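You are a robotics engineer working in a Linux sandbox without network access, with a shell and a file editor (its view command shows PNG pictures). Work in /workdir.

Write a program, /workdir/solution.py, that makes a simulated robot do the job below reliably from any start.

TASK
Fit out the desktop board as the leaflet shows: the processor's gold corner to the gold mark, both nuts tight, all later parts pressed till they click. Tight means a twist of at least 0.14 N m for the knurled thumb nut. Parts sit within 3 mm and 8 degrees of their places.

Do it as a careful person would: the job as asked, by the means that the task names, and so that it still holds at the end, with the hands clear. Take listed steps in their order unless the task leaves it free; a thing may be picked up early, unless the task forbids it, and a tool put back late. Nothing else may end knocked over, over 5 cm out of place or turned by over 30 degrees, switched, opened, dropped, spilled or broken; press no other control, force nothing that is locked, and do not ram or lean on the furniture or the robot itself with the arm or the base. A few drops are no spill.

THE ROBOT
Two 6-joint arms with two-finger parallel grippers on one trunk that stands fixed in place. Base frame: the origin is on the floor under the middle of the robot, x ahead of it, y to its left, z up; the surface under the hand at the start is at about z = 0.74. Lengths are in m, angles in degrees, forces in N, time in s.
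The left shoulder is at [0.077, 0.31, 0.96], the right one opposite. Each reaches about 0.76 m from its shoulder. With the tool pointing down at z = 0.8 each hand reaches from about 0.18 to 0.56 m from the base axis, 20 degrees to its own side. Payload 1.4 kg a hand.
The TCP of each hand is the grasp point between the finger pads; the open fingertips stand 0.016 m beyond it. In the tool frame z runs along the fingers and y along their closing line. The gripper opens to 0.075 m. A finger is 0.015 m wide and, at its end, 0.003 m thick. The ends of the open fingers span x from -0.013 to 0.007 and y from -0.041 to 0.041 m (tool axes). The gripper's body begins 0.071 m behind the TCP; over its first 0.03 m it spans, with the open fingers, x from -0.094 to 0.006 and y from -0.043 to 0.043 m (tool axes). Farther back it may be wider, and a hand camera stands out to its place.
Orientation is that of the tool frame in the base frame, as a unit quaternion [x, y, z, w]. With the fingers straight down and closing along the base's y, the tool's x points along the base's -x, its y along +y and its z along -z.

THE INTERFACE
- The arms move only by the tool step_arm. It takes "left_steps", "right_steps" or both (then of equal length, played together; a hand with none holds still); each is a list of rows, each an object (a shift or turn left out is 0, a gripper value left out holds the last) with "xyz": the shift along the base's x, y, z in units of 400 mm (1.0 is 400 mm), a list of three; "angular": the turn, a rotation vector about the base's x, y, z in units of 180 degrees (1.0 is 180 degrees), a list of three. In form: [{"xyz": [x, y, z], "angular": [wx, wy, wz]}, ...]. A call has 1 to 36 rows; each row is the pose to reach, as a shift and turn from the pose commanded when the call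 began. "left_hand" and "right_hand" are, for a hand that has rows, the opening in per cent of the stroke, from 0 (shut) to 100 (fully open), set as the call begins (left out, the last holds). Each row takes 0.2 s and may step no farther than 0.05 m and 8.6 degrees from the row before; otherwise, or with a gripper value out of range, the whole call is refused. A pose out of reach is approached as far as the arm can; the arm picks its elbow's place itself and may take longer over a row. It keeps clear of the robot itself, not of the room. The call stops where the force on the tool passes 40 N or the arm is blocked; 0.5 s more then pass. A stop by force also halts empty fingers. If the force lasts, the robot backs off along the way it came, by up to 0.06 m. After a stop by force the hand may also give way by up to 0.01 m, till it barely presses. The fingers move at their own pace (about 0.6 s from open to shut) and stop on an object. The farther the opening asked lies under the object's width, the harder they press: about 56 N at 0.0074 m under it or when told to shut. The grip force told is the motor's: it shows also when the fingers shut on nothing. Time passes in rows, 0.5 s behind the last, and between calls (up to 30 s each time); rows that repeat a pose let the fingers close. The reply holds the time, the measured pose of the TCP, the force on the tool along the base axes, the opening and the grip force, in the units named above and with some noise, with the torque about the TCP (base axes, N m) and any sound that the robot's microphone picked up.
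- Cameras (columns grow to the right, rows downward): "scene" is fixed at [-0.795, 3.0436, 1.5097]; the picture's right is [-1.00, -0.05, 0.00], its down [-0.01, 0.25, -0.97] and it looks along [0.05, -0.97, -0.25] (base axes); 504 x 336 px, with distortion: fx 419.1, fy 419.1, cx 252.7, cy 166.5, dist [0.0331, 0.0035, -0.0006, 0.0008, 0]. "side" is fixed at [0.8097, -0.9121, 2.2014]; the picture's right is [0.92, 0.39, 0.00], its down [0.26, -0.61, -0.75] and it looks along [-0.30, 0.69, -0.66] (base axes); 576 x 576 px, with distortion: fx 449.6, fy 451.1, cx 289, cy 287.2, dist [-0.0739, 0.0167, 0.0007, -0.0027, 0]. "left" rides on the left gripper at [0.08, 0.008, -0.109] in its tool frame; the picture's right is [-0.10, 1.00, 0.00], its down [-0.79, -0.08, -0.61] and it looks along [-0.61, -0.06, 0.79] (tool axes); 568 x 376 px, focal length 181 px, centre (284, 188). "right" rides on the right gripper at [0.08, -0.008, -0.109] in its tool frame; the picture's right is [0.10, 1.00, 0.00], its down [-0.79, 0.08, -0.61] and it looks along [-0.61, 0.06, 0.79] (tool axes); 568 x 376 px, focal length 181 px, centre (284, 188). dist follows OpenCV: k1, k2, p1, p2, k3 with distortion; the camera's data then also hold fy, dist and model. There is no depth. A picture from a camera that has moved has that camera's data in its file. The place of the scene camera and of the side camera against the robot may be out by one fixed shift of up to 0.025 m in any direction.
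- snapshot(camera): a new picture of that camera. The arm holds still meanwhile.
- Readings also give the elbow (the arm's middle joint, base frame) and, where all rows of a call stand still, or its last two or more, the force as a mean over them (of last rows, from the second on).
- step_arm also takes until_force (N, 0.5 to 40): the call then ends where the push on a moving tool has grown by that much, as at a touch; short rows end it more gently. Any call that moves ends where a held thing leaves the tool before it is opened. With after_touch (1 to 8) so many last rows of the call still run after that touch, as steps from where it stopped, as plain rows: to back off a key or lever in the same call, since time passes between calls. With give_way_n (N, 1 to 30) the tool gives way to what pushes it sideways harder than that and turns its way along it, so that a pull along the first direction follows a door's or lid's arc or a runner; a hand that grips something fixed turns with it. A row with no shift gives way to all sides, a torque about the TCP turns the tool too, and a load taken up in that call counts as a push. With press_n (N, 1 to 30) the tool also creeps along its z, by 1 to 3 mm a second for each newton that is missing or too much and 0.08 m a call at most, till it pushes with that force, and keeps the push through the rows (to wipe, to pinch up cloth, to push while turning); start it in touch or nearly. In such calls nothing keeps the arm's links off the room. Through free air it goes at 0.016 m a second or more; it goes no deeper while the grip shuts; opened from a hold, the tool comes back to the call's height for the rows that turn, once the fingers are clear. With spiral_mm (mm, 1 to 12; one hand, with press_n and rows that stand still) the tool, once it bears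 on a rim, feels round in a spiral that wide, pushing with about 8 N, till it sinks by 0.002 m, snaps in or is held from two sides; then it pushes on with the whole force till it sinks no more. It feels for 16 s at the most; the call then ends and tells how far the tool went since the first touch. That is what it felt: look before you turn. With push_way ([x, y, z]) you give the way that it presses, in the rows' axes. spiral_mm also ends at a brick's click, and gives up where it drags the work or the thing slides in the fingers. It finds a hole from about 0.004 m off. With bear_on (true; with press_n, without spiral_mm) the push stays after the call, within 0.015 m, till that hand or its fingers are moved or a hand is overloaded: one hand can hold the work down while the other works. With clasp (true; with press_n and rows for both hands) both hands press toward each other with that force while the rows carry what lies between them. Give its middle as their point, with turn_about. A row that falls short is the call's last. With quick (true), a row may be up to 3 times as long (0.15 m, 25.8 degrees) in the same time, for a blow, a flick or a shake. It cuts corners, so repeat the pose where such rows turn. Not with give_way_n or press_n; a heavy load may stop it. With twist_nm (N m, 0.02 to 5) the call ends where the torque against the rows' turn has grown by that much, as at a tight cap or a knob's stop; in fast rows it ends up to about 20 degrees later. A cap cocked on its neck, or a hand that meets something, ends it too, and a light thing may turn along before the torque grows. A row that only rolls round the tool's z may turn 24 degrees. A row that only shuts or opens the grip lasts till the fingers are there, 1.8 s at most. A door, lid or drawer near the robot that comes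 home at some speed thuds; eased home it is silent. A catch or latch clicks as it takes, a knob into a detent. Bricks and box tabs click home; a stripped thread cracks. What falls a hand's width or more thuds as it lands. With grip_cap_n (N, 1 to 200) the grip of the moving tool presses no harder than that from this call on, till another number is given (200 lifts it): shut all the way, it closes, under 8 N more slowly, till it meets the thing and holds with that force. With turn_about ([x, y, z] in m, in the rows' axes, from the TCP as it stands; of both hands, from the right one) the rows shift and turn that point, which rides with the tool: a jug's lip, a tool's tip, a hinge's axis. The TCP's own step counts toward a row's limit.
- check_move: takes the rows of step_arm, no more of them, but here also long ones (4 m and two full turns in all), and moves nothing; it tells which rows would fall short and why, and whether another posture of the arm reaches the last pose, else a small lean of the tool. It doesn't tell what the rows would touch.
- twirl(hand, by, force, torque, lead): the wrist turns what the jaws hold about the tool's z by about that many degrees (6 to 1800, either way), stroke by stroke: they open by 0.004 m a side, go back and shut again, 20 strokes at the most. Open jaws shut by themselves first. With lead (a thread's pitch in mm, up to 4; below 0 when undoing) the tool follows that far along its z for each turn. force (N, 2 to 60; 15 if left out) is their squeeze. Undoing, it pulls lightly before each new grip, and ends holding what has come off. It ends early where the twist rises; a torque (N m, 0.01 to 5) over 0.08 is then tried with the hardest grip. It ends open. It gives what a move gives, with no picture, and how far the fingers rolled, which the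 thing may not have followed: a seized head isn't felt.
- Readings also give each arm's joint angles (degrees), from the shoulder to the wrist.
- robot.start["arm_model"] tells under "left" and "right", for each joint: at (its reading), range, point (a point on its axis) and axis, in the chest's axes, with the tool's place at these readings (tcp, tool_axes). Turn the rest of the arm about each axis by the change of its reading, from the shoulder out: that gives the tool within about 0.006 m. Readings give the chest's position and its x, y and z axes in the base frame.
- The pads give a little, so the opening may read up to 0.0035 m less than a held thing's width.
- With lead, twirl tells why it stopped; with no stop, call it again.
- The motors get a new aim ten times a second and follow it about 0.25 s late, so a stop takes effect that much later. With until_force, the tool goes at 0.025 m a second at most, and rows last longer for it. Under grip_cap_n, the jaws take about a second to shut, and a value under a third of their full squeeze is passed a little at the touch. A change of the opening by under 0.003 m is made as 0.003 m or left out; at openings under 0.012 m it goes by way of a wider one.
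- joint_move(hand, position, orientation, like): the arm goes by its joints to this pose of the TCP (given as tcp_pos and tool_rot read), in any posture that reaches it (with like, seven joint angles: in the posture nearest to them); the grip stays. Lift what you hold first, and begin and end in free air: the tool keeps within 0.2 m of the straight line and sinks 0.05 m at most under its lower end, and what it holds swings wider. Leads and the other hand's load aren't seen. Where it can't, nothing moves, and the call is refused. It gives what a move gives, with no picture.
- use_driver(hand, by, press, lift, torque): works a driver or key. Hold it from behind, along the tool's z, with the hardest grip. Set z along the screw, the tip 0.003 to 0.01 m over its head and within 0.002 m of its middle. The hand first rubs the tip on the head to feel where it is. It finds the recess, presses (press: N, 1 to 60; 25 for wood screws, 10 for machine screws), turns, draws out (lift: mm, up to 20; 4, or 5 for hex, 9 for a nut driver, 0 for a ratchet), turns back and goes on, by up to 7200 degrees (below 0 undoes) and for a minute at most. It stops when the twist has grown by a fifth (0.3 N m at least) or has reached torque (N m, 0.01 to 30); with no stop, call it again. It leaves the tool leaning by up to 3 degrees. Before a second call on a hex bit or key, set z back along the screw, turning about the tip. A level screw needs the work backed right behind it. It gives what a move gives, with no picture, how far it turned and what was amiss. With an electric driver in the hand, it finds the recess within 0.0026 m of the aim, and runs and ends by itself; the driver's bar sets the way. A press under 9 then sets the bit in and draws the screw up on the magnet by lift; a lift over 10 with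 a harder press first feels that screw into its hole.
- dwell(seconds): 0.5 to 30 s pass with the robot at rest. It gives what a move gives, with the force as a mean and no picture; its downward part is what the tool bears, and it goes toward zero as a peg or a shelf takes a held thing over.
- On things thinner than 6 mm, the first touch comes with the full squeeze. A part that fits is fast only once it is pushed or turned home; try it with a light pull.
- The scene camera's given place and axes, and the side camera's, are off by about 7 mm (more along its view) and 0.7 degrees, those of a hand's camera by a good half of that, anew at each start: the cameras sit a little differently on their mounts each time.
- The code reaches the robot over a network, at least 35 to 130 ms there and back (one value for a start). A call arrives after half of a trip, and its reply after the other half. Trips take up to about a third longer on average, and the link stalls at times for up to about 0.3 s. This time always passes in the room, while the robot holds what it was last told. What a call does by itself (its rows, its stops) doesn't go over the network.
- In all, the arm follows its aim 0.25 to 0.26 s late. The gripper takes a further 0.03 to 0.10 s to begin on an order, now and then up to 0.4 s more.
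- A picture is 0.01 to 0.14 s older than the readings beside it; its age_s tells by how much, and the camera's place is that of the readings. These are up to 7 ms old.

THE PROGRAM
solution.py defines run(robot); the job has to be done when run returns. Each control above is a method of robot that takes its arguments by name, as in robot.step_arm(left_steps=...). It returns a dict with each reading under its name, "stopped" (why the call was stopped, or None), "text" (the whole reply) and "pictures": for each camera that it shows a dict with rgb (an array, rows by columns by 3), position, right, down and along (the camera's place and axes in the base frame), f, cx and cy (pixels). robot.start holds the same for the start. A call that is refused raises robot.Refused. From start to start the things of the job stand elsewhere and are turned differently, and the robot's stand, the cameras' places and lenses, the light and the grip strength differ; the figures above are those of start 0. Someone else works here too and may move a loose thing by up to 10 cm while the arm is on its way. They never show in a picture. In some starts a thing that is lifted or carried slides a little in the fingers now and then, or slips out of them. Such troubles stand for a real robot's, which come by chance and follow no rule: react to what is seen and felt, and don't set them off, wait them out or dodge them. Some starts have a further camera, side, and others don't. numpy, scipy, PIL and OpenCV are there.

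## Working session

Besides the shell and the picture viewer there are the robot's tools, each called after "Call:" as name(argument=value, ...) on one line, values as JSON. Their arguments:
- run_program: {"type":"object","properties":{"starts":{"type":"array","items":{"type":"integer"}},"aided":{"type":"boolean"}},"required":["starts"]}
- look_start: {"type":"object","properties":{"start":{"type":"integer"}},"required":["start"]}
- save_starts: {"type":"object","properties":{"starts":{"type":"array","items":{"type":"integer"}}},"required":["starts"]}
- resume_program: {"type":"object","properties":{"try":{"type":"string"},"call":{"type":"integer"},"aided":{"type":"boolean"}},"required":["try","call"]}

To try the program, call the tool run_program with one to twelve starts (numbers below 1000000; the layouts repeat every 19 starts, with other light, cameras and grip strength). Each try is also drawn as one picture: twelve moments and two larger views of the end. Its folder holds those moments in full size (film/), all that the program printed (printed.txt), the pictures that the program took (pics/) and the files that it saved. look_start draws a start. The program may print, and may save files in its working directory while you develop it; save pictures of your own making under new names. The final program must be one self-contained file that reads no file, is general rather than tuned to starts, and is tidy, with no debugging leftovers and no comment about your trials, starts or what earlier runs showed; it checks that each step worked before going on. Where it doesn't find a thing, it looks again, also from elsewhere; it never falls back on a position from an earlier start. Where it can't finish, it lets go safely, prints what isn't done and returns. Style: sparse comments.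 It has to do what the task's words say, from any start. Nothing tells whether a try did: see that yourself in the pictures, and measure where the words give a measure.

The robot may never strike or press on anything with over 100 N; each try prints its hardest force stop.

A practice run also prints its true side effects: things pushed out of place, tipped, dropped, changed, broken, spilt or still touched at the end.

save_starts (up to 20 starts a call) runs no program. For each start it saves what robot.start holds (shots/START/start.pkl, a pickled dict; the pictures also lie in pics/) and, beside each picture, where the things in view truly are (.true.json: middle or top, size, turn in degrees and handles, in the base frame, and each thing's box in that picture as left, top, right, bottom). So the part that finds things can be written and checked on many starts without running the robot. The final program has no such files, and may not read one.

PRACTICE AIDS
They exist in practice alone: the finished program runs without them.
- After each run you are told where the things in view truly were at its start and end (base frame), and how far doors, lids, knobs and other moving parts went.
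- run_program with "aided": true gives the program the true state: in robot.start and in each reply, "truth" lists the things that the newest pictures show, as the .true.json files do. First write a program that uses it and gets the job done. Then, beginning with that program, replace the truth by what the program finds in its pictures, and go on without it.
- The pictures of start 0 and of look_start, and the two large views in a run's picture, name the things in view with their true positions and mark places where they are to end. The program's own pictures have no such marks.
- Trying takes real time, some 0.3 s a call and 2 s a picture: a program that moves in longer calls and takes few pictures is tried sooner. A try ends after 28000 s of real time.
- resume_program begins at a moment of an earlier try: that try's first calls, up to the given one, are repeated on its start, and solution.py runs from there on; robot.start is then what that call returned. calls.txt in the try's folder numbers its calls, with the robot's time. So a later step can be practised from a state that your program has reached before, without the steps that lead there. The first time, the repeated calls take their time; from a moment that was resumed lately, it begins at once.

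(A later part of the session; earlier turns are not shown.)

```bash
cd /workdir; cat src/p_seat.py src/q_job.py
```

```text
# ---------------------------------------------------------------- seating

SEARCH = MM * np.array([(0, 0, 0)] * 2 + [(r * np.cos(a), r * np.sin(a), 0) for r, a in zip(
    0.6 * np.sqrt(np.arange(2, 24)), np.arange(22) * 137.5 * DEG)])
TIP = np.array([-0.75, 0, 15.5]) * MM
NUT_OPENING, PITCH, STROKE_STEP, LOOSE_TURNS, MOST_TURNS = 0.032, 0.0008, 6.9 * DEG, 5.9, 12


class Fitter(Handler):
    """Sets parts into their seats, presses them home and turns the nuts."""

    def line_up(self, hand, entry, terrain, board):
        """Brings the part just over its entry, so that the shoulder alone will lower it in. Tells the board's pose."""
        def miss():
            point = apply(board, entry[:3, 3])
            swing, gap = jacobian(hand.side, hand.q, point)[:3, 1], hand.load[:3, 3] - point
            note('line up', (gap - swing * gap[2] / swing[2])[:2], gap[2])
            return norm(gap - swing * gap[2] / swing[2]) + max(-gap[2], 0) + max(gap[2] - 0.008, 0)

        for tries in range(10):
            q = self.cal.readings(hand.side, board @ entry @ inv(hand.grasp.G[0]))
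            q[1] += 0.004 / jacobian(hand.side, q, apply(board, entry[:3, 3]))[2, 1]
            hand.run_in(self.cal.tool(hand.side, q), terrain)
            if miss() < 0.0011 + 0.0001 * tries:
                board = self.sight_seat(hand)[0]
                if miss() < 0.0007 + 0.0001 * tries:
                    break
        return board

    def seating(self, hand, seats, terrain):
        """The cost of bringing the held part home in its present grasp, if need be but for a last press, and the best seat."""
        for short in (0, 0.002):
            cost, twin = rate_seats(self.cal, hand.side, hand.grasp, shifted(seats, short * Z), terrain)
            if np.isfinite(cost[0]):
                break
        return cost + 1500 * short, twin[0]

    def present(self, hand, entry, terrain):
        """Holds the part over its entry, where both cameras make it out. Tells the board's pose."""
        self.go(hand, shifted(self.scene.board @ entry, 0.02 * Z) @ inv(hand.grasp.G[0]), terrain)
        tried = []
        for _ in range(3):
            self.watch(hand, shifted(hand.tool, -0.018 * Z), terrain, tried)
            board, fit = self.sight_seat(hand, True)
            if fit.sure or not self.watching:
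                break
            tried.append(hand.other.tool)
        if fit.look < 0.3:
            raise Stuck('the %s cannot be made out in the fingers' % hand.part.kind.name)
        return board

    def gone_in(self, hand, seat, depth, terrain, felt=None):
        """Looks whether the held part is inside its seat, or over it with the fingers resting on something."""
        kind, seen = hand.part.kind, self.sight_seat(hand)[0]
        miss, shift = difference(hand.load, seen @ seat), self.scene.board @ inv(seen)
        height, aside = miss[2] if felt is None else (felt + 2 * miss[2]) / 3, norm(miss[:2])
        room = terrain.clearance(shift @ hand.tool, opened(FINGER_BALLS, hand.opening))
        note('peck' if felt is not None else 'no click', felt, miss, room, err(hand.part, shift @ hand.load))
        if room < 0.0012 and aside < 0.0012 and height < depth + (0.004 if kind.broad else -0.001):
            return True
        if felt is None:
            return height < depth + (0.001 if kind.broad else -0.0007) and aside < 0.0025
        return height < (depth + kind.stop) / 2 + 0.0005 and aside < (0.007 if kind.broad and kind.clicks else 0.0025)

    def seat(self, hand, seat, terrain, offsets):
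        """Tries to set the held part into a seat, which is given in the board's frame. Tells whether it went in and was let go."""
        part, kind = hand.part, hand.part.kind
        level = seat[2, 3] < part.seat[2, 3] + 1e-6
        depth = kind.entry if level else JUST_INSIDE
        entry, stop, first = shifted(seat, depth * Z), shifted(seat, kind.stop * Z), hand.grasp.G[0].copy()
        board = self.present(hand, entry, terrain)
        for offset in offsets:
            distance, angle = kind.apart(hand.grasp.G[0], first)
            if angle > 10 * DEG or (distance > 0.003 or angle > 4 * DEG) and np.isinf(self.seating(hand, (board @ seat)[None], terrain)[0]):
                break
            board = self.line_up(hand, shifted(entry, offset), terrain, board)
            point, clicks = apply(board, seat[:3, 3]), hand.clicks
            home = self.cal.readings(hand.side, board @ shifted(stop, offset) @ inv(hand.grasp.G[0]))
            hand.push(5, point, hand.sink(hand.load[2, 3] - point[2] - depth + 0.001, point))
            hand.push(10, point, home)
            inside = hand.clicks > clicks or self.gone_in(hand, seat, depth, terrain, hand.load[2, 3] - point[2] + 0.0023)
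            if inside and kind.clicks and level:
                hand.press(point, home, clicks)
            hand.relax(point)
            if inside and kind.clicks and level and hand.clicks == clicks:
                inside = self.gone_in(hand, seat, depth, terrain)
            if inside:
                self.release(hand, self.scene.board @ (stop if level else part.seat), terrain, 'seated')
                part.fast, part.turns = hand.clicks > clicks, 0
                return True
            hand.glide(shifted(hand.tool, (point[2] + depth + 0.01 - hand.load[2, 3]) * Z))
        hand.glide(shifted(hand.tool, 0.02 * Z))
        return False

    def sits(self, part, view):
        """Looks whether a part that was let go sits in its seat, or so that a press can bring it home."""
        scene, kind, views = self.scene, part.kind, [view]
        high, askew = (kind.entry, 8 * DEG) if kind.clicks else (min(kind.entry / 2, 0.003), 3.5 * DEG)
        while True:
            view, hand = views[-1], self.hands[views[-1].side]
            fit = self.board_in(hand, view)
            board = fit.T if fit.share > 0.5 else scene.board
            shift = board @ inv(scene.board)
            T, around = shift @ part.T, [(model, shift @ T) for model, T in scene.around([part])]
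            doubts, both = [lying_doubt(part, T, *doubt) for doubt in ((0.7, 1.5, 2, 2), (4, 3, 8, 8))], [view] + self.side_views(hand, board)
            fit = seek(kind, T, *doubts, both, lambda v: v.hand + around)
            miss = fit.T[:3, 3] - T[:3, 3]
            for view in both: note('sits', '%.2f/%.2f/%.1f' % (fit.look, fit.share, fit.seen) + '!' * fit.surprise, difference(fit.T, T), err(part, inv(shift) @ fit.T), view=view, show=[(part.model, fit.T)])
            if fit.sure and norm(miss[:2]) < (0.005 if kind.broad and kind.clicks else 0.002) and miss[2] < high and kind.apart(fit.T, T)[1] < askew:
                return True
            more = self.close_up(part, views) if len(views) < 3 else []
            if not more:
                break
            views += more
        part.T, part.state = inv(shift) @ fit.T if fit.sure else part.T, 'astray'
        return False

    def press_home(self, part):
        """Presses on a part with the shut fingers till it clicks. Tells the hand that did."""
        terrain, found = self.scene.terrain(), []
        top = part.T[:3, 3].copy()
        top[2] = terrain.height(top, 2)
        yaw, tilt, roll = [g.ravel() * DEG for g in np.meshgrid(np.arange(-30, 31, 15), np.arange(-20, 56, 5), np.arange(-90, 91, 30))]
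        for hand in self.hands.values():
            R = pointing(np.arctan2(*(top - shoulder(hand.side))[1::-1]) + yaw, tilt, roll)
            T = pose(R, top - R @ TIP + np.outer(abs(R[:, 2, :2]) @ (0.00625, 0.0027), Z))
            room = np.minimum(*[self.cal.reach(hand.side, shifted(T, rise * Z))[1] for rise in (0, 0.02)])
            free = terrain.clearance(shifted(T, 0.005 * Z), hand_balls(0)[12:])
            cost = np.where((room > DEG) & (free > 0.003), 2 * lack(room, 12 * DEG) + 2 * lack(free, 0.008), np.inf)
            cost += abs(tilt) + 0.3 * abs(roll) + abs(yaw * tilt) + 2 * norm(top - shoulder(hand.side))
            found.append((cost.min(), hand, T[cost.argmin()]))
        cost, hand, T = min(found, key=lambda f: f[0])
        if not np.isfinite(cost):
            raise Stuck('the %s is out of reach for a press' % part.kind.name)
        self.go(hand, shifted(T, 0.02 * Z), terrain, 0)
        fit, clicks = self.board_in(hand, self.look(hand)), hand.clicks
        if fit.share > 0.5:
            T = fit.T @ inv(self.scene.board) @ T
        for tries in range(4):
            hand.run_in(shifted(T, 0.004 * Z), terrain)
            if norm(hand.tool[:2, 3] - T[:2, 3]) < 0.0015:
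                break
        point = apply(T, TIP)
        home = hand.sink(hand.tool[2, 3] - T[2, 3], point)
        hand.push(8, point, home)
        hand.press(point, home, clicks)
        for force in (35, 42):
            if hand.clicks == clicks:
                hand.shove(force, point, home)
        hand.relax(point)
        hand.glide(shifted(hand.tool, 0.02 * Z))
        part.fast = hand.clicks > clicks
        note('pressed', hand.side, T, part.fast)
        return hand

    def strokes(self, part, home):
        """The hand that can turn a nut the farthest at one go, and its poses in the nut's frame from first to last."""
        terrain, found = self.scene.terrain([part]), []
        for hand, depth, tilt in itertools.product(self.hands.values(), (0.012, 0.009, 0.006), np.arange(-20, 51, 5) * DEG):
            radial = np.arctan2(*(home[:3, 3] - shoulder(hand.side))[1::-1])
            R = pointing(radial + np.arange(22, -23, -1) * STROKE_STEP, tilt)
            T = pose(R, home[:3, 3] + (part.model.high[2] - depth) * Z - R @ ANCHOR)
            room = np.minimum(*[self.cal.reach(hand.side, shifted(T, rise * Z))[1] for rise in (0, 0.03)])
            free = terrain.clearance(T, hand_balls(NUT_OPENING))
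            ease = np.minimum(room / (20 * DEG), free / 0.008)
            for count in (7, 11, 15, 19):
                least = np.lib.stride_tricks.sliding_window_view(ease, count).min(1)
                if least.max() > 0.2:
                    worth = np.log(count) - 2 * lack(least.max(), 1) + 60 * depth - 0.4 * abs(tilt)
                    found.append((worth, hand, inv(home) @ T[least.argmax():][:count]))
        if not found:
            raise Stuck('the nut is out of reach')
        return max(found, key=lambda f: f[0])[1:]

    def screw(self, part, most):
        """Turns a nut stroke by stroke, till it has made so many turns or is tight."""
        home = self.scene.board @ part.seat
        hand, stroke = self.strokes(part, home)
        terrain, stops = self.scene.terrain(), 0
        height = lambda: max(part.kind.stop - PITCH * part.turns, 0)
        note('strokes', hand.side, len(stroke), home @ stroke[0])
        self.go(hand, shifted(home @ stroke[0], (height() + 0.03) * Z), terrain, NUT_OPENING)
        fit = self.board_in(hand, self.look(hand))
        place = pose(home[:3, :3], apply(fit.T, part.seat[:3, 3])) if fit.share > 0.5 else home
        hand.run_in(shifted(place @ stroke[0], height() * Z), terrain, -Z, 0.02)
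        while True:
            path = [self.cal.readings(hand.side, T) for T in shifted(place @ stroke, height() * Z)]
            gap = hand.tool[:3, 3] - self.cal.tool(hand.side, path[0])[:3, 3]
            if not hand.shut() or hand.opening < 0.012:
                part.state = 'astray'
                break
            start = hand.tool
            aims = [aim + hand.bearing(-3 * Z, place[:3, 3], q) - hand.aim_for(q) for aim, q in zip(hand.ahead(path), path[1:])]
            reply = hand.drive(aims, twist_nm=0.2 + 0.08 * stops)
            turned = -difference(hand.tool, start)[5]
            part.turns += turned / (2 * np.pi)
            note('stroke', gap, hand.opening, turned / DEG, reply[hand.side + '_ft_torque'][2] * 100, part.turns)
            stops = stops + 1 if 'torque' in (reply['stopped'] or '') else 0
            part.fast = stops >= (2 if part.turns > LOOSE_TURNS - 0.3 else 4)
            if part.fast or part.turns > most:
                break
            back = path[:max(int(turned / STROKE_STEP), 1)][::-1]
            hand.drive([hand.aim_for(hand.q)] * 3 + hand.ahead([hand.q] + back), opening=NUT_OPENING)
        hand.drive([hand.aim_for(hand.q)] * 3, opening=NUT_OPENING)
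        hand.glide(shifted(hand.tool, 0.035 * Z))
        part.T = shifted(home, height() * Z)
        if part.turns > MOST_TURNS:
            part.state = 'astray'


# ---------------------------------------------------------------- the job

class Job(Fitter):
    def fetch(self, part):
        """Picks a part up. Tells the hand that holds it."""
        for hand in self.hands.values():
            if hand.part is part:
                return hand
        if any(hand.part for hand in self.hands.values()):
            raise Stuck('a hand is not free')
        for _ in range(5):
            self.locate(part)
            hand = self.pick(part, self.planner(part))
            if hand:
                return hand
        part.decoys.append(part.middle)
        part.lose(part.middle)
        raise Stuck('the %s could not be picked up' % part.kind.name)

    def arrange(self, hand):
        """Passes the part on till a hand can seat it. Tells that hand, the seat that it can reach, and the terrain."""
        part, misses = hand.part, 0
        planner = self.planner(part)
        for _ in range(6):
            self.in_hand(hand, [hand.look()], self.scene.around())
            cost, twin = self.seating(hand, planner.seats, planner.terrain)
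            step = planner.best({hand.side: (hand.grasp, np.zeros(1), cost)})
            note('next', cost, step.cost, step.taker is not None)
            if step.side is None or misses > 2:
                break
            if step.taker is None:
                return hand, part.seat @ part.kind.seatings[twin], planner.terrain
            if self.hand_over(hand, step, planner.terrain):
                hand = hand.other
            else:
                planner.grasps.shun(step.taker.G[0])
                planner, misses = self.planner(part), misses + 1
        raise Stuck('there is no way to get the %s to its place' % part.kind.name)

    def insert(self, part):
        """Brings a part into its seat and lets go of it."""
        hand = self.fetch(part)
        for offsets in np.split(SEARCH, 3):
            hand, seat, terrain = self.arrange(hand)
            if self.seat(hand, seat, terrain, offsets):
                if not part.fast and self.sits(part, hand.look()):
                    part.fast = not part.kind.clicks and not part.kind.stop
                return
        self.grasps(part.kind).shun(hand.grasp.G[0])
        raise Stuck('the %s does not go into its place' % part.kind.name)

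    def waits(self, part):
        """Whether a nut is run down and has to wait for the other one, so that the cooler stays level."""
        fellows = [p for p in self.scene.parts if p.kind is part.kind and p.state != 'seated']
        return part.state == 'seated' and part.turns > LOOSE_TURNS and bool(fellows)

    def fasten(self, part):
        if part.kind.stop:
            alone = any(p.kind is part.kind and p.state != 'seated' for p in self.scene.parts)
            return self.screw(part, LOOSE_TURNS if alone else MOST_TURNS)
        for _ in range(2):
            hand = self.press_home(part)
            if part.fast or not self.sits(part, hand.look()):
                return
        part.state = 'astray'

    def free_hands(self):
        for hand in list(self.hands.values()) * 2:
            try:
                if hand.part is not None:
                    self.lay_down(hand)
            except Slipped:
                self.mislay(hand)
            except Exception as trouble:
                note('STUCK', trouble if isinstance(trouble, Stuck) else traceback.format_exc()[-700:])
                print('The %s hand cannot let go: %s' % (hand.side, trouble))

    def mislay(self, hand):
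        """Gives up a part that has left the fingers."""
        part, place = hand.part, apply(hand.load, hand.part.model.middle)
        note('SLIP', part.kind.name, hand.load)
        hand.part = None
        part.lose(np.r_[place[:2], TABLE_Z + 0.01])
        hand.glide(shifted(hand.tool, 0.02 * Z))

    def fit_part(self, part):
        """Some tries to bring a part into its seat and make it fast."""
        for _ in range(3):
            if part.fast or self.waits(part):
                return
            try:
                if part.state != 'seated':
                    self.insert(part)
                if part.state == 'seated' and not part.fast:
                    self.fasten(part)
            except Slipped as slip:
                self.mislay(slip.hand)
            except Exception as trouble:
                note('STUCK', trouble if isinstance(trouble, Stuck) else traceback.format_exc()[-700:])
                print('Trouble with the %s: %s' % (part.kind.name, trouble))
                self.free_hands()

    def work(self):
        self.survey()
        for step in self.steps:
            parts = [part for part in self.scene.parts if part.kind in step]
            for part in parts * 3:
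                self.fit_part(part)
            if not all(part.fast for part in parts):
                raise Stuck('a step of the leaflet could not be finished')

    def withdraw(self):
        """Lets go of everything and takes the hands out of the way."""
        for hand in self.hands.values():
            try:
                self.free_hands()
                hand.park(self.scene.terrain() if self.scene else Terrain([], 0.83))
            except Exception as trouble:
                print('The %s hand stays where it is: %s' % (hand.side, trouble))


def run(robot):
    job = Job(robot)
    try:
        job.work()
    except Exception as trouble:
        print('Stopped:', trouble)
    job.withdraw()
    undone = [part.kind.name for part in job.scene.parts if not part.fast] if job.scene else ['everything']
    print('Not done: ' + ', '.join(undone) if undone else 'The board is fitted out.')
```

```bash
cd /workdir; cat src/c_models.py | sed -n 1,185p | cut -c1-200; cat tools/shots.py tools/ev.py
```

```text
# ---------------------------------------------------------------- the board and its parts

WHITE, BLACK, SLIT = (185, 185, 178), (52, 52, 54), (40, 40, 40)
SILVER, STEEL, GREY = (165, 168, 170), (130, 132, 136), (92, 94, 100)
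GOLD, RED, GREEN = (190, 150, 60), (175, 58, 55), (65, 130, 88)
BLUE, MAT, PINK, WOOD = (48, 76, 130), (65, 104, 131), (190, 152, 162), (190, 162, 115)
GROUNDS = np.float32([MAT, PINK, WOOD])
TABLE_Z, BOARD_Z = 0.74, 0.754
SOCKET = (-48, -15)
STUDS = ((-48, 43), (-48, -73))


def rim(at, inner, wall, height, colour, gap=0):
    x, y = np.divide(inner, 2)
    solids = [box(2 * (x + wall), (s * y, s * (y + wall)), height, colour, at) for s in (1, -1)]
    runs = [(gap / 2, y), (-y, -gap / 2)] if gap else [(-y, y)]
    return solids + [box((s * x, s * (x + wall)), run, height, colour, at) for s in (1, -1) for run in runs]


def tray(at, inner, wall, floor, height, colour, gap=0):
    return rim(at, inner, wall, (0, height), colour, gap) + [box(*inner, (0, floor), colour, at)]


def slot(at, outer, height, colour, wall=2.3):
    return [box(*outer, (0, height), colour, at),
            box(*np.subtract(outer, 2 * wall), (0, height + 0.03), np.multiply(colour, 0.3), at, False)]


def board_solids():
    solids = [box(244, 244, (-1.6, 0), BLUE), box(255, 255, (-14, -8.7), BLACK), box(23, 299, (-14, -10.5), BLACK)]
    solids += [disc((0, y), 9, (-11, -7.2), WHITE) for y in (-139.7, 139.7)]
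    solids += [disc((x, y), 6, (0, 1.5), SILVER, hard=False) for x in (-116, 116) for y in (-116, 116)]
    solids += tray(SOCKET, (40.5, 40.5), 3, 3, 5.7, WHITE, 20) + tray((62, 38), (36.6, 36.6), 1.9, 1.5, 4, BLACK, 20)
    solids += tray((14, -20), (22.6, 80.7), 1.9, 2, 9, BLACK, 34) + [box(22, (22.3, 27.5), (0, 5.5), WHITE, (14, 0))]
    solids += tray((104, 102), (12.8, 12.8), 2, 1, 4.3, WHITE)
    for y in (18, -48):
        solids += tray((-109, y), (14.6, 56.6), 1.8, 1, 3.5, BLACK, 26)
    for at, length in (((58, -14), 27.4), ((54, -70), 31.4), ((62, 98), 19.4), ((104, 66), 19.4), ((108, -50), 89.4)):
        solids += slot(at, (7.4, length), 6.2, WHITE, 1.8)
    solids += slot((18, 50), (8.1, 24.3), 8.5, BLACK, 2)
    for y, colour in ((106, WHITE), (96, BLACK), (86, WHITE), (76, BLACK)):
        solids += slot((-42, y), (138.2, 7.5), 6, colour, 2.4)
        solids += [box(5, 7.5, (0, 10.6), colour, (-42 + x, y)) for x in (-71.6, 71.6)]
    for at in STUDS:
        solids += [disc(at, 9, (0, 13.8), STEEL), disc(at, 5, (13.8, 31.5), SILVER)]
    for x, length, height in ((-16, 24, 27.6), (-46, 22, 15.6), (-72, 18, 29.6), (-96, 18, 25.6)):
        solids.append(box(length, 22, (0, height), SILVER, (x, -111)))
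    for k in range(10):
        at = (-93.5, 38 - 13 * k)
        solids += [disc(at, 6.1, (0, 6.8), SILVER, sides=8), disc(at, 4.2, (0, 6.85), (160, 70, 75), 2, False, 8)]
    return solids + [prism([(-85, 28.5), (-85, 16), (-72.5, 16)], 2, (0, 0.05), GOLD, False)]


BOARD = Model(board_solids())


FOAMS = {'network card': ((3, -36), (38, 61), 27), 'wireless module': ((-61, -36), (17, 36), 23),
         'start button': ((-104, -74), (16, 28), 15), 'security module': ((-123, -18), (16, 28), 15),
         'clock cell': ((75, -80), (12, 24), 20), 'video card': ((144, -6.5), (24, 116), 86)}


def rack_solids():
    solids = [box(318, 212, (0, 5), PINK)] + [box(150, 20, (5, 11), PINK, (-75, y)) for y in (34, 80)]
    for at, size, length in FOAMS.values():
        solids += [box(*size, (5, 11), PINK, at), box(2.8, length, (5, 11.03), SLIT, at, False)]
    return solids


RACK, PAD = Model(rack_solids()), Model([box(150, 212, (0, 5), PINK)])
TRUNK = [box(240, 900, (0, 1000), BLACK), box(360, 470, (0, 1050), BLACK)]
LEAFLET = Model([box((-8, 150), 430, (0, 12), WHITE), box((2, 150), 430, (0, 300), WHITE)])


def processor():
    return [box(40, 40, (0, 3), (55, 80, 62)), box(36.8, 36.8, (3, 7), (175, 176, 177)),
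            prism([(-17, 17), (-5, 17), (-17, 5)], 2, (3, 7.03), GOLD, False)]


def socket_frame():
    return [box((s * 23.5, s * 37), 58, (0, 8), RED) for s in (1, -1)] + [
        box(47, (s * 23.5, s * 29), (0, 8), RED) for s in (1, -1)]


def cooler():
    solids = [box(58, 58, (7.6, 30), STEEL), box(12.7, 116, (4, 7), GREY), box(38, 38, (0, 7.6), BLACK)]
    for y in (-58, 58):
        solids += [disc((0, y), 16, (4, 7), GREY), disc((0, y), 5.6, (4, 7.03), (40, 60, 80), hard=False)]
    return solids + rim((0, 0), (58.4, 58.4), 1.8, (27, 33.5), (70, 72, 76), 30)


def nut():
    return [disc((0, 0), 19.6, (6.8, 24), BLACK, sides=16), disc((0, 0), 13.5, (0, 6.8), BLACK),
            disc((0, 0), 4.6, (0, 24.03), (15, 15, 15), hard=False)]


def fan():
    return [box(58, 58, (0, 14.7), BLACK), disc((0, 0), 55, (0, 14.72), (38, 38, 38), 2, False, 20),
            disc((0, 0), 18, (0, 14.8), (230, 160, 110), 2, False, 16)] + [
        disc((x, y), 4, (0, 15), SILVER, 2, False, 8) for x in (-24.5, 24.5) for y in (-24.5, 24.5)]


def square_sink():
    places = np.linspace(-16.4, 16.4, 7)
    return [box(36, 36, (0, 4), np.multiply(GOLD, 0.5))] + [
        box(3.2, 3.2, (4, 15), np.multiply(GOLD, 0.8), (x, y)) for x in places for y in places]


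def long_sink_outline():
    return [box(14, 56, (0, 9.7), GREY), box(14, 56, (9.7, 24), np.multiply(GREY, 0.7))]


def long_sink():
    return [box(14, 56, (0, 9.7), GREY)] + [box(14, 1.1, (9.7, 24), GREY, (0, y)) for y in np.linspace(-27.45, 27.45, 14)]


def cell():
    return [disc((0, 10), 20, 3.2, SILVER, axis=0, sides=20)]


def drive():
    return [box(22, 80, (0, 2), (40, 90, 55)), box(21, (35, 40), (0, 2.05), GOLD, hard=False),
            box(18.3, (-36.4, 32.2), (2, 3.5), (215, 215, 215)), box((5.4, 9.15), (-36.4, 32.2), (2, 3.53), (40, 80, 150), hard=False)]


def drive_sink():
    return [box(22, 80, (0, 11), (42, 66, 116))]


def memory():
    return [box(133, 7, (4.4, 34), RED), box((31, 62), 7.4, (29, 34.2), (200, 200, 200), hard=False),
            box((-66, 8), 2, (0, 4.4), GOLD), box((10, 66), 2, (0, 4.4), GOLD)]


def module(width, length, top, tongue, colour):
    return [box(width, length, (5, top), colour), box(2.2, tongue, (0, 5), GOLD)]


def wireless():
    return module(9, 30, 32, 22, SILVER) + [disc((0, y), 4, (32, 35), GOLD, sides=8) for y in (-8, 8)]


def start_button():
    return module(12.5, 20, 20, 14, (210, 170, 30)) + [disc((0, 0), 11, (20, 22), BLACK)]


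def security():
    return module(8, 18, 24, 14, (110, 70, 150))


def buzzer():
    return [disc((0, 0), 12, (0, 16), BLACK, sides=16), disc((0, 0), 2.5, (0, 16.1), SILVER, 2, False, 8)]


def network_card():
    return [box(2, (-46, 22), (5, 48), GREEN), box(2, (-13, -7.4), (0, 5), GOLD), box(2, (-4.2, 13), (0, 5), GOLD),
            box((-15, 1), (-47, -45.8), (4.5, 54), SILVER), box((-15, -1), (-45.8, -30), (6, 20), SILVER),
            box((-13, -1), (-3, 15), (8, 26), BLACK)]


def video_card():
    solids = [box(2, (-65.5, 80.4), (5, 66.5), (60, 64, 64)), box((-15.5, -1), (-56, 74.5), (6.5, 63.3), BLACK),
              box((-16, 1), (-66.6, -65.4), (4.5, 70), SILVER), box((-12.3, -3.5), (-49, 68.5), (30, 63.6), (95, 180, 120), hard=False),
              box(2, (-42.4, -26), (0, 5), GOLD), box(2, (-22.5, 42.4), (0, 5), GOLD)]
    return solids + [disc((y, 34), 16, (-15.7, -2), (75, 125, 85), 0, False) for y in (-22.5, 43.5)]


FINGER = ((14.6, -7, 0.05, 2.7), (-12.2, -30.5, 0.85, 7.5), (-54, -67.6, 3.5, 24.7), (-62, -75, 3.8, 25))


def fingers(opening):
    """Both fingers in the tool frame, from sections that give z, the back's x, and the inner and outer y."""
    sections = [[((back, 5.5), s * (opening / MM / 2 + np.array([inner, outer])), z) for z, back, inner, outer in FINGER]
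                for s in (1, -1)]
    return Model([taper(a, b, BLACK) for finger in sections for a, b in zip(finger, finger[1:])])


def palm(opening):
    """The gripper's body, the fingers' sliders and the wrist."""
    return Model([box((-94, 6), 88, (-101, -71), BLACK), box((-80, 6), opening / MM + 52, (-76, -60), BLACK),
                  box((-70, 14), 76, (-90, -76), BLACK), disc((-44, 0), 76, (-166, -100), BLACK)])


CAMERA_CASE = Model([box((66, 108), 46, (-140, -100), BLACK), box((0, 80), 24, (-170, -125), BLACK)])

# usage: shots.py RUN cols zoom call[r|f]...   draws noted views with their fitted models
import sys
exec(open('/workdir/tools/base.py').read());exec(open('/workdir/src/z_dev.py').read())
run=glob.glob('runs/%s*'%sys.argv[1])[0];SH,LG,RU=logs(os.path.basename(run));K={k.name:k for s in leaflet() for k in s}
cols,k=int(sys.argv[2]),float(sys.argv[3]);ims=[];lab=[]
for a in sys.argv[4:]:
    raw=a.endswith('r');full=a.endswith('f');n=int(a.rstrip('rf'))
    for c,name,v,show in SH:
        if c==n:
            th=[(K[m[0]].model if m else BOARD,T) for m,T in show]
            if full or not th: fr=(0,0,568,376);z=1
            else:
                px=project(v['camera'],apply(th[0][1],th[0][0].middle));h=int(210/k);u,w=int(np.clip(px[0],h,568-h)),int(np.clip(px[1],h,376-h));fr=(u-h,w-h,u+h,w+h);z=int(k)
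            ims.append(outline(v['pixels'] if v['pixels'].ndim==3 else cv2.imdecode(v['pixels'],1),[] if raw else th[:1],v['camera'],fr,z));lab.append('%d %s'%(c,name))
sheet(ims,cols,'v/a.png',1,lab)
# ev.py RUN from to [keys] : compact events
import sys,glob,re
run=glob.glob('/workdir/runs/%s*'%sys.argv[1])[0];a,b=int(sys.argv[2]),int(sys.argv[3]);keys=tuple(sys.argv[4].split(',')) if len(sys.argv)>4 else ('examine','pick','again','shut','hand over','peck','no click','sits','pressed','STUCK','!!','SLIP','lay','in hand')
def c(t):
    t=re.sub(r' +',' ',t).replace('[ ','[').replace(' ]',']').replace('. ',' ').replace('.]',']').replace('mm','').replace('-0 ','0 ').replace('-0]','0]')
    t=re.sub(r'(?<![\d])0\.(\d)',r'.\1',t)
    return t
last=None;ih=[]
for l in open(run+'/notes.txt'):
    m=re.match(r'(\d+) \d+s (.*)',l)
    if not m or not a<=int(m[1])<=b or not m[2].startswith(keys): continue
    t=c(m[2])
    if t==last: continue
    last=t
    if t.startswith('in hand'):
        if ih and not '!' in t: continue
        ih=[1];t='ih'+t[7:]
    elif not t.startswith(('peck','no click')): ih=[]
    if t.startswith('hand over'): t='HO '+t.split()[2]+' w,d,gap '+' '.join(t.split()[-3:])
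    if t.startswith('examine'): t='ex '+t[t.index('('):].replace('at[','[')
    if t.startswith('again'): t=re.sub(r' \[[^]]*\]$','',t)
    print(m[1],t[:110])
```

```bash
cd /workdir; cat src/h_seek.py src/d_track.py | cut -c1-200
```

```text
# ---------------------------------------------------------------- finding a part's pose from a rough guess

class Pattern:
    """What a part looks like in one view, for rating many poses near a given one."""

    def __init__(self, kind, T, view, others, reach):
        self.kind, self.camera, self.count = kind, view.camera, 0
        self.frame = frame = window(view.camera, apply(T, kind.model.corners), reach)
        if min(frame[2] - frame[0], frame[3] - frame[1]) < 12:
            return
        colours, face, near, _ = render([(kind.plain, T)], view.camera, frame)
        colours[0] = 400
        drawn = blur(shrink(colours[face], 2), 0.7)
        at, normals = Edges.strongest(drawn, np.ones(drawn.shape[:2], bool), 1, 200)
        if len(at) < 8:
            return
        depth = 1 / np.maximum(cv2.dilate(near, np.ones((7, 7)))[2 * at[:, 1].astype(int), 2 * at[:, 0].astype(int)], 1)
        edges = apply(inv(T), view.camera[:3, 3] + rays(view.camera, at + frame[:2]) * depth[:, None])
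        doubled = np.c_[normals[:, 0] ** 2 - normals[:, 1] ** 2, 2 * normals[:, 0] * normals[:, 1]]
        weights = 1 / (np.exp(-norm(at[:, None] - at) ** 2 / 60) * (1.2 + doubled @ doubled.T)).sum(1) ** 0.7
        self.doubled, self.count = np.float32(doubled * weights[:, None] / weights.sum()), len(at)
        inside = np.argwhere(cv2.erode(np.uint8(face > 0), np.ones((3, 3))))
        inside = np.random.default_rng(0).permutation(inside if len(inside) else np.argwhere(face > 0))[:80]
        faces = apply(inv(T), view.camera[:3, 3] + rays(view.camera, (inside[:, ::-1] - 0.5) / 2 + frame[:2]) / near[tuple(inside.T)][:, None])
        self.points = np.float32(np.vstack([edges, faces]).T)
        palette, self.shades = np.unique(kind.plain.colours[face[tuple(inside.T)] - 1], axis=0, return_inverse=True)
        self.read(view, others, palette)

    def read(self, view, others, palette):
        """Maps of the picture: the way its edges run, how well it goes with each colour, and what hides the part."""
        image, frame = view.crop(self.frame), self.frame
        gx, gy = [cv2.Scharr(blur(np.sqrt(image + 8), 0.7), cv2.CV_32F, *d) / 32 for d in ((1, 0), (0, 1))]
        xx, yy, xy = (gx * gx).sum(2), (gy * gy).sum(2), (gx * gy).sum(2)
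        ways = np.dstack([xx - yy, 2 * xy]) / (xx + yy + 0.06)[..., None]
        seen = tones(blur(image, 0.6))
        alike = np.array([np.exp(likeness(seen, 0.8 * colour, 0.7, 0.35, 0.1) / 2) for colour in palette])
        alike -= alike.mean((1, 2), keepdims=True)
        front = render(others, view.camera, frame, 1)[2] + 1000 * np.float32(view.blocked[frame[1]:frame[3], frame[0]:frame[2]])
        border = ((1, 1), (1, 1))
        self.ways = [np.pad(w, border + ((0, 0),)) for w in (1.5 * blur(ways, 1.8), ways)]
        self.alike, self.front = np.pad(alike, ((0, 0),) + border), np.pad(front, border)

    def rate(self, poses, fine):
        """How well the edges and colours agree, and the share of the edges that is in sight."""
        M, n = np.float32(inv(self.camera) @ poses), self.count
        local = M[:, :3, :3] @ self.points + M[:, :3, 3:]
        near = 1 / np.maximum(local[:, 2], 0.004)
        u, v = [np.clip(local[:, k] * near * FOCAL + np.float32(CENTRE[k] - self.frame[k] + 1.5), 0,
                        self.front.shape[1 - k] - 1).astype(np.int32) for k in (0, 1)]
        shown = self.front[v, u] < near * 1.005
        edges = np.einsum('pnk,nk->pn', self.ways[fine][v[:, :n], u[:, :n]], self.doubled)
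        colours = self.alike[self.shades.ravel(), v[:, n:], u[:, n:]] * shown[:, n:]
        return np.array([(edges * shown[:, :n]).sum(1) + colours.mean(1) / 2, shown[:, :n] @ norm(self.doubled)])


def seek(kind, prior, narrow, wide, views, others):
    """The best fit of a part's pose. It most likely lies within the narrow covariance, else within the wide one.

    The fit's look tells how well it agrees with what is in sight, and seen how much of the part that is."""
    root, chance = np.linalg.cholesky(wide), np.random.default_rng(0)
    place = lambda steps: pose(rotmat(steps @ root[3:].T) @ prior[:3, :3], prior[:3, 3] + steps @ root[:3].T)
    corners = kind.model.boxes.reshape(-1, 3)[::1 + len(kind.model.boxes) // 3]
    pixels = lambda poses: np.hstack([project(v.camera, apply(poses, corners)) for v in views])
    motion = (pixels(place(np.eye(6))) - pixels(prior[None])).reshape(6, -1)
    metric = 2 * motion @ motion.T / motion.shape[1]
    patterns = [Pattern(kind, prior, v, others(v), min(6 + 2 * np.sqrt(np.trace(metric)), 40)) for v in views]
    rated = lambda poses, fine: np.array([np.zeros((2, len(poses)))] + [p.rate(poses, fine) for p in patterns if p.count])

    def rate(steps, fine):
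        agreement, seen = rated(place(steps), fine).sum(0) / len(views)
        return agreement - 0.25 * seen - 0.006 * (steps ** 2).sum(1)

    def distinct(steps, scores, apart, count):
        kept = []
        while len(kept) < count and np.isfinite(scores.max()):
            kept.append(scores.argmax())
            gaps = steps - steps[kept[-1]]
            scores = np.where(((gaps @ metric) * gaps).sum(1) < apart ** 2, -np.inf, scores)
        return steps[kept]

    steps = chance.normal(size=(1200, 6)) * np.linspace(0, 1.5, 1200)[:, None]
    steps = distinct(steps, rate(steps, 0), 2, 30)
    for size, fine, count in ((1.3, 0, 30), (1, 0, 16), (0.7, 1, 16), (0.5, 1, 10), (0.35, 1, 10)):
        shakes = chance.normal(size=(len(steps), 20, 6)) @ np.linalg.cholesky(np.linalg.inv(metric / size ** 2 + 6 * np.eye(6))).T
        tries = steps[:, None] + shakes * np.minimum(np.arange(20) / 10, 1)[:, None]
        scores = rate(tries.reshape(-1, 6), fine).reshape(len(steps), -1)
        steps = distinct(tries[np.arange(len(steps)), scores.argmax(1)], scores.max(1), 1.2, count)
    scores = rate(steps, 1)
    fits = [Fit(kind.model, prior, wide, views, others, (1, 1), T) for T in place(steps[scores > scores.max() - 0.08][:2])]
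    fits.append(Fit(kind.model, prior, narrow, views, others, (1, 1)))
    for fit in fits:
        agreement, seen = rated(fit.T[None], 1)[..., 0].T
        fit.look, fit.seen, fit.surprise = agreement.sum() / (seen.sum() + 0.08), seen.max(), fit is not fits[-1]
        fit.worth = rate(np.linalg.solve(root, difference(fit.T, prior))[None], 1)[0] + fit.share / 3 - 0.09 * fit.surprise
        fit.sure = fit.look > 0.33 and fit.look + fit.share / 2 > 0.72 + 0.1 * fit.surprise and fit.seen > 0.15
    return max(fits, key=lambda f: f.worth)


def dot_up(kind, T, views, others):
    """The buzzer's pose, turned end for end if the pictures show its dot on the other end. Other parts stay as they are."""
    vote, model = 0, kind.model
    rings = np.array([r * rz(a * 30 * DEG)[0] for r in (0, 0.001, 0.002, 0.0042) for a in range(12)])
    for view, end in itertools.product(views * (kind.name == 'buzzer'), (1, -1)):
        points = apply(T, rings + model.middle + end * (model.high[2] - model.middle[2]) * Z)
        back, frame = view.camera[:3, 3] - points[0], window(view.camera, points, 2)
        facing = end * T[:3, 2] @ back / norm(back)
        if facing > 0.4 and in_sight(view, points, view.blocked).all():
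            u, v = np.round(project(view.camera, points) - frame[:2]).astype(int).T
            if render(others(view), view.camera, frame, 1)[2][v, u].max() < 1 / apply(inv(view.camera), points)[:, 2].min():
                grey = view.crop(frame).mean(2)[v, u]
                vote += end * facing * np.clip(np.log(grey[:36].max() / np.median(grey[36:]) / 1.45), -0.2, 0.3)
                note('dot', end, facing, grey[:36].max(), np.median(grey[36:]))
    return T @ pose(rx(np.pi), 2 * model.middle) if vote < -0.04 else T

# ---------------------------------------------------------------- fitting a model to pictures

class View:
    """One picture of a hand camera with the state of its arm."""

    def __init__(self, side, rgb, q, lag, opening):
        self.side, self.pixels, self.q, self.lag, self.opening = side, rgb, q, lag, opening
        self.camera = self.tool = self.doubt = self.board = self.other = self.backdrop = self.strange = None
        self.hand = []
        self.gain = np.ones(3, np.float32)
        self.blocked = np.zeros((HEIGHT, WIDTH), np.uint8)

    def crop(self, frame):
        return self.pixels[frame[1]:frame[3], frame[0]:frame[2]].astype(np.float32) / self.gain


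def sample(image, points):
    flat = points.reshape(len(points), -1, 2).astype(np.float32)
    values = cv2.remap(image, flat[..., 0], flat[..., 1], cv2.INTER_LINEAR, borderMode=cv2.BORDER_REPLICATE)
    return values.reshape(points.shape[:-1] + image.shape[2:])


def surroundings(real, cover, scale=1.0):
    """The picture with the covered pixels filled in from around them."""
    known = cv2.erode((cover < 0.01).astype(np.float32), np.ones((2 * int(scale + 1) + 1,) * 2))
    total, weight = 1e-6 * real.mean((0, 1)), 1e-6
    for sigma, share in ((2.5 * scale, 1), (8 * scale, 0.02)):
        total = total + share * blur(real * known[..., None], sigma)
        weight = weight + share * blur(known, sigma)[..., None]
    return total / weight


def tint(colours, face, zoom, behind, real, usable):
    """Draws the face colours toward those in the picture."""
    rows = face.ravel()
    fine = lambda image: cv2.resize(image, face.shape[::-1], interpolation=cv2.INTER_NEAREST)
    area = np.bincount(rows, fine(usable.astype(np.float32)).ravel(), len(colours))[:, None] / zoom ** 2
    fitted = colours.copy()
    for _ in range(3):
        miss = (real - blur(shrink(fitted[face], zoom) + behind, 0.6)) * usable[..., None]
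        sums = np.stack([np.bincount(rows, fine(miss[..., c].copy()).ravel(), len(colours)) for c in range(3)], 1)
        fitted[1:] += ((1.3 * sums / zoom ** 2 + 1.5 * (colours - fitted)) / (area + 3))[1:]
    return fitted


class Edges:
    """Points on the visible edges of a model, each with its likeliest offsets in the picture."""

    STEP, HALF = 0.5, 6

    def __init__(self, view, model, T, others, reach, scale=1.0, adapt=False, most=500):
        self.camera, self.count = view.camera, 0
        frame = window(view.camera, apply(T, model.corners), reach + 6 * scale)
        if min(frame[2] - frame[0], frame[3] - frame[1]) < 8:
            return
        zoom = 3 if (frame[2] - frame[0]) * (frame[3] - frame[1]) < 16000 else 2
        colours, face, near, owner = render([(model, T)] + others, view.camera, frame, zoom)
        real, cover = view.crop(frame), shrink(owner >= 0, zoom)
        behind = (1 - cover)[..., None] * surroundings(real, cover, scale)
        if adapt:
            colours = tint(colours, face, zoom, behind, real, view.blocked[frame[1]:frame[3], frame[0]:frame[2]] == 0)
        expected = blur(shrink(colours[face], zoom) + behind, 0.8 * scale)
        real = blur(real, 0.8 * np.sqrt(scale ** 2 - 0.6))
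        kernel = np.ones((2 * zoom + 1,) * 2)
        own, rest = [cv2.dilate(near * mask, kernel)[zoom // 2::zoom, zoom // 2::zoom] for mask in (owner == 0, owner > 0)]
        usable = (own > 0) & (rest < own * 1.002) & (view.blocked[frame[1]:frame[3], frame[0]:frame[2]] == 0)
        usable[:3], usable[-3:], usable[:, :3], usable[:, -3:] = False, False, False, False
        at, normals = self.strongest(expected, usable, scale, most)
        self.count = len(at)
        if self.count:
            self.pixels, self.normals, self.scale = at + frame[:2], normals, scale
            depth = 1 / own[at[:, 1].astype(int), at[:, 0].astype(int)]
            self.points = apply(inv(T), view.camera[:3, 3] + rays(view.camera, self.pixels) * depth[:, None])
            self.match(expected, real, at, reach)

    @staticmethod
    def strongest(image, usable, scale, most):
        gx, gy = [cv2.Scharr(image, cv2.CV_32F, *d) / 32 for d in ((1, 0), (0, 1))]
        xx, yy, xy = (gx * gx).sum(2), (gy * gy).sum(2), (gx * gy).sum(2)
        strength = np.sqrt(xx + yy) * scale / np.sqrt(abs(image.mean(2)) + 20)
        v, u = np.random.default_rng(0).permutation(np.argwhere(usable & (strength > 0.55)))[:12 * most].T
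        at = np.c_[u, v].astype(float)
        if not len(at):
            return at, at
        angle = 0.5 * np.arctan2(2 * xy[v, u], xx[v, u] - yy[v, u])
        normals = np.c_[np.cos(angle), np.sin(angle)]
        keep = np.flatnonzero((strength[v, u] >= sample(strength, at + normals)) &
                              (strength[v, u] >= sample(strength, at - normals)))[:most]
        return at[keep], normals[keep]

    def match(self, expected, real, at, reach):
        step = self.STEP * self.scale
        n = int(np.ceil(reach / step)) + 1
        along = self.normals[:, ::-1] * (1, -1) * self.scale

        def profiles(image, half):
            line = at[:, None] + self.normals[:, None] * (np.arange(-half, half + 1) * step)[:, None]
            return sum(sample(image, line + k * along[:, None]) for k in (-1, 0, 1)) / 3

        weights = np.exp(-0.5 * (np.arange(-self.HALF, self.HALF + 1) / 3.2) ** 2).astype(np.float32)
        weights /= weights.sum()
        want = profiles(expected, self.HALF).transpose(0, 2, 1)
        seen = np.lib.stride_tricks.sliding_window_view(profiles(real, self.HALF + n), len(weights), 1)
        want, seen = want - (want @ weights)[..., None], seen - (seen @ weights)[..., None]
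        power = ((want ** 2) @ weights).sum(1)[:, None]
        score = np.einsum('nck,nsck->ns', want * weights, seen) / np.sqrt(
            power * (((seen ** 2) @ weights).sum(2) + 0.06 * power + 6))
        left, middle, right = score[:, :-2], score[:, 1:-1], score[:, 2:]
        peaks = np.where((middle >= left) & (middle > right), middle, 0)
        offsets = (np.arange(1 - n, n) + 0.5 * (right - left) / np.maximum(2 * middle - left - right, 1e-6)) * step
        best = np.argsort(-peaks, 1)[:, :3]
        self.offsets = np.take_along_axis(offsets, best, 1)
        self.quality = np.clip((np.take_along_axis(peaks, best, 1) - 0.4) / 0.5, 0, 1) ** 2

    def linearise(self, T):
        """Present offsets of the points, and their change with a step of the model."""
        world = apply(T, self.points)
        local = (world - self.camera[:3, 3]) @ self.camera[:3, :3]
        ray = local[:, :2] / local[:, 2:]
        slope = np.c_[self.normals, -(self.normals * ray).sum(1)] * FOCAL / local[:, 2:] @ self.camera[:3, :3].T
        offsets = ((ray * FOCAL + CENTRE - self.pixels) * self.normals).sum(1)
        return offsets, np.c_[slope, np.cross(world - T[:3, 3], slope)]


class Fit:
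    """The pose that best fits the edges, its covariance, and the share of edges that agree."""

    def __init__(self, model, prior, covariance, views, others=(), rounds=(1, 1), start=None, most=500):
        self.T, self.covariance = (prior if start is None else start), covariance
        self.information, self.share, self.count = np.zeros((6, 6)), 0.0, 0
        precision = np.linalg.inv(covariance)
        for k, scale in enumerate(rounds):
            reach = scale * (6 if k == 0 or scale > 1 else 3)
            sets = [Edges(v, model, self.T, list(others(v) if callable(others) else others), reach, scale,
                          scale == 1 and (k > 0 or len(rounds) == 1), most) for v in views]
            sets = [e for e in sets if e.count]
            if not sets:
                return
            self.solve(sets, prior, precision, scale, reach / 2)

    def solve(self, sets, prior, precision, scale, width):
        offsets, quality = np.vstack([e.offsets for e in sets]), np.vstack([e.quality for e in sets])
        for sigma in np.r_[np.geomspace(width, 0.45 * scale, 6), [0.45 * scale] * 2]:
            now, J = [np.concatenate(a) for a in zip(*[e.linearise(self.T) for e in sets])]
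            error = offsets - now[:, None]
            likely = quality * np.exp(-0.5 * (error / sigma) ** 2)
            likely /= likely.sum(1, keepdims=True) + 0.15
            weight = likely.sum(1)
            noise = (2.2 * sigma) ** 2
            self.information = (J.T * weight) @ J / noise
            self.covariance = np.linalg.inv(self.information + precision)
            pull = J.T @ (likely * error).sum(1) / noise + precision @ difference(prior, self.T)
            self.T = moved(self.T, self.covariance @ pull)
        self.share, self.count = weight.mean() * 1.15, weight.sum()
```

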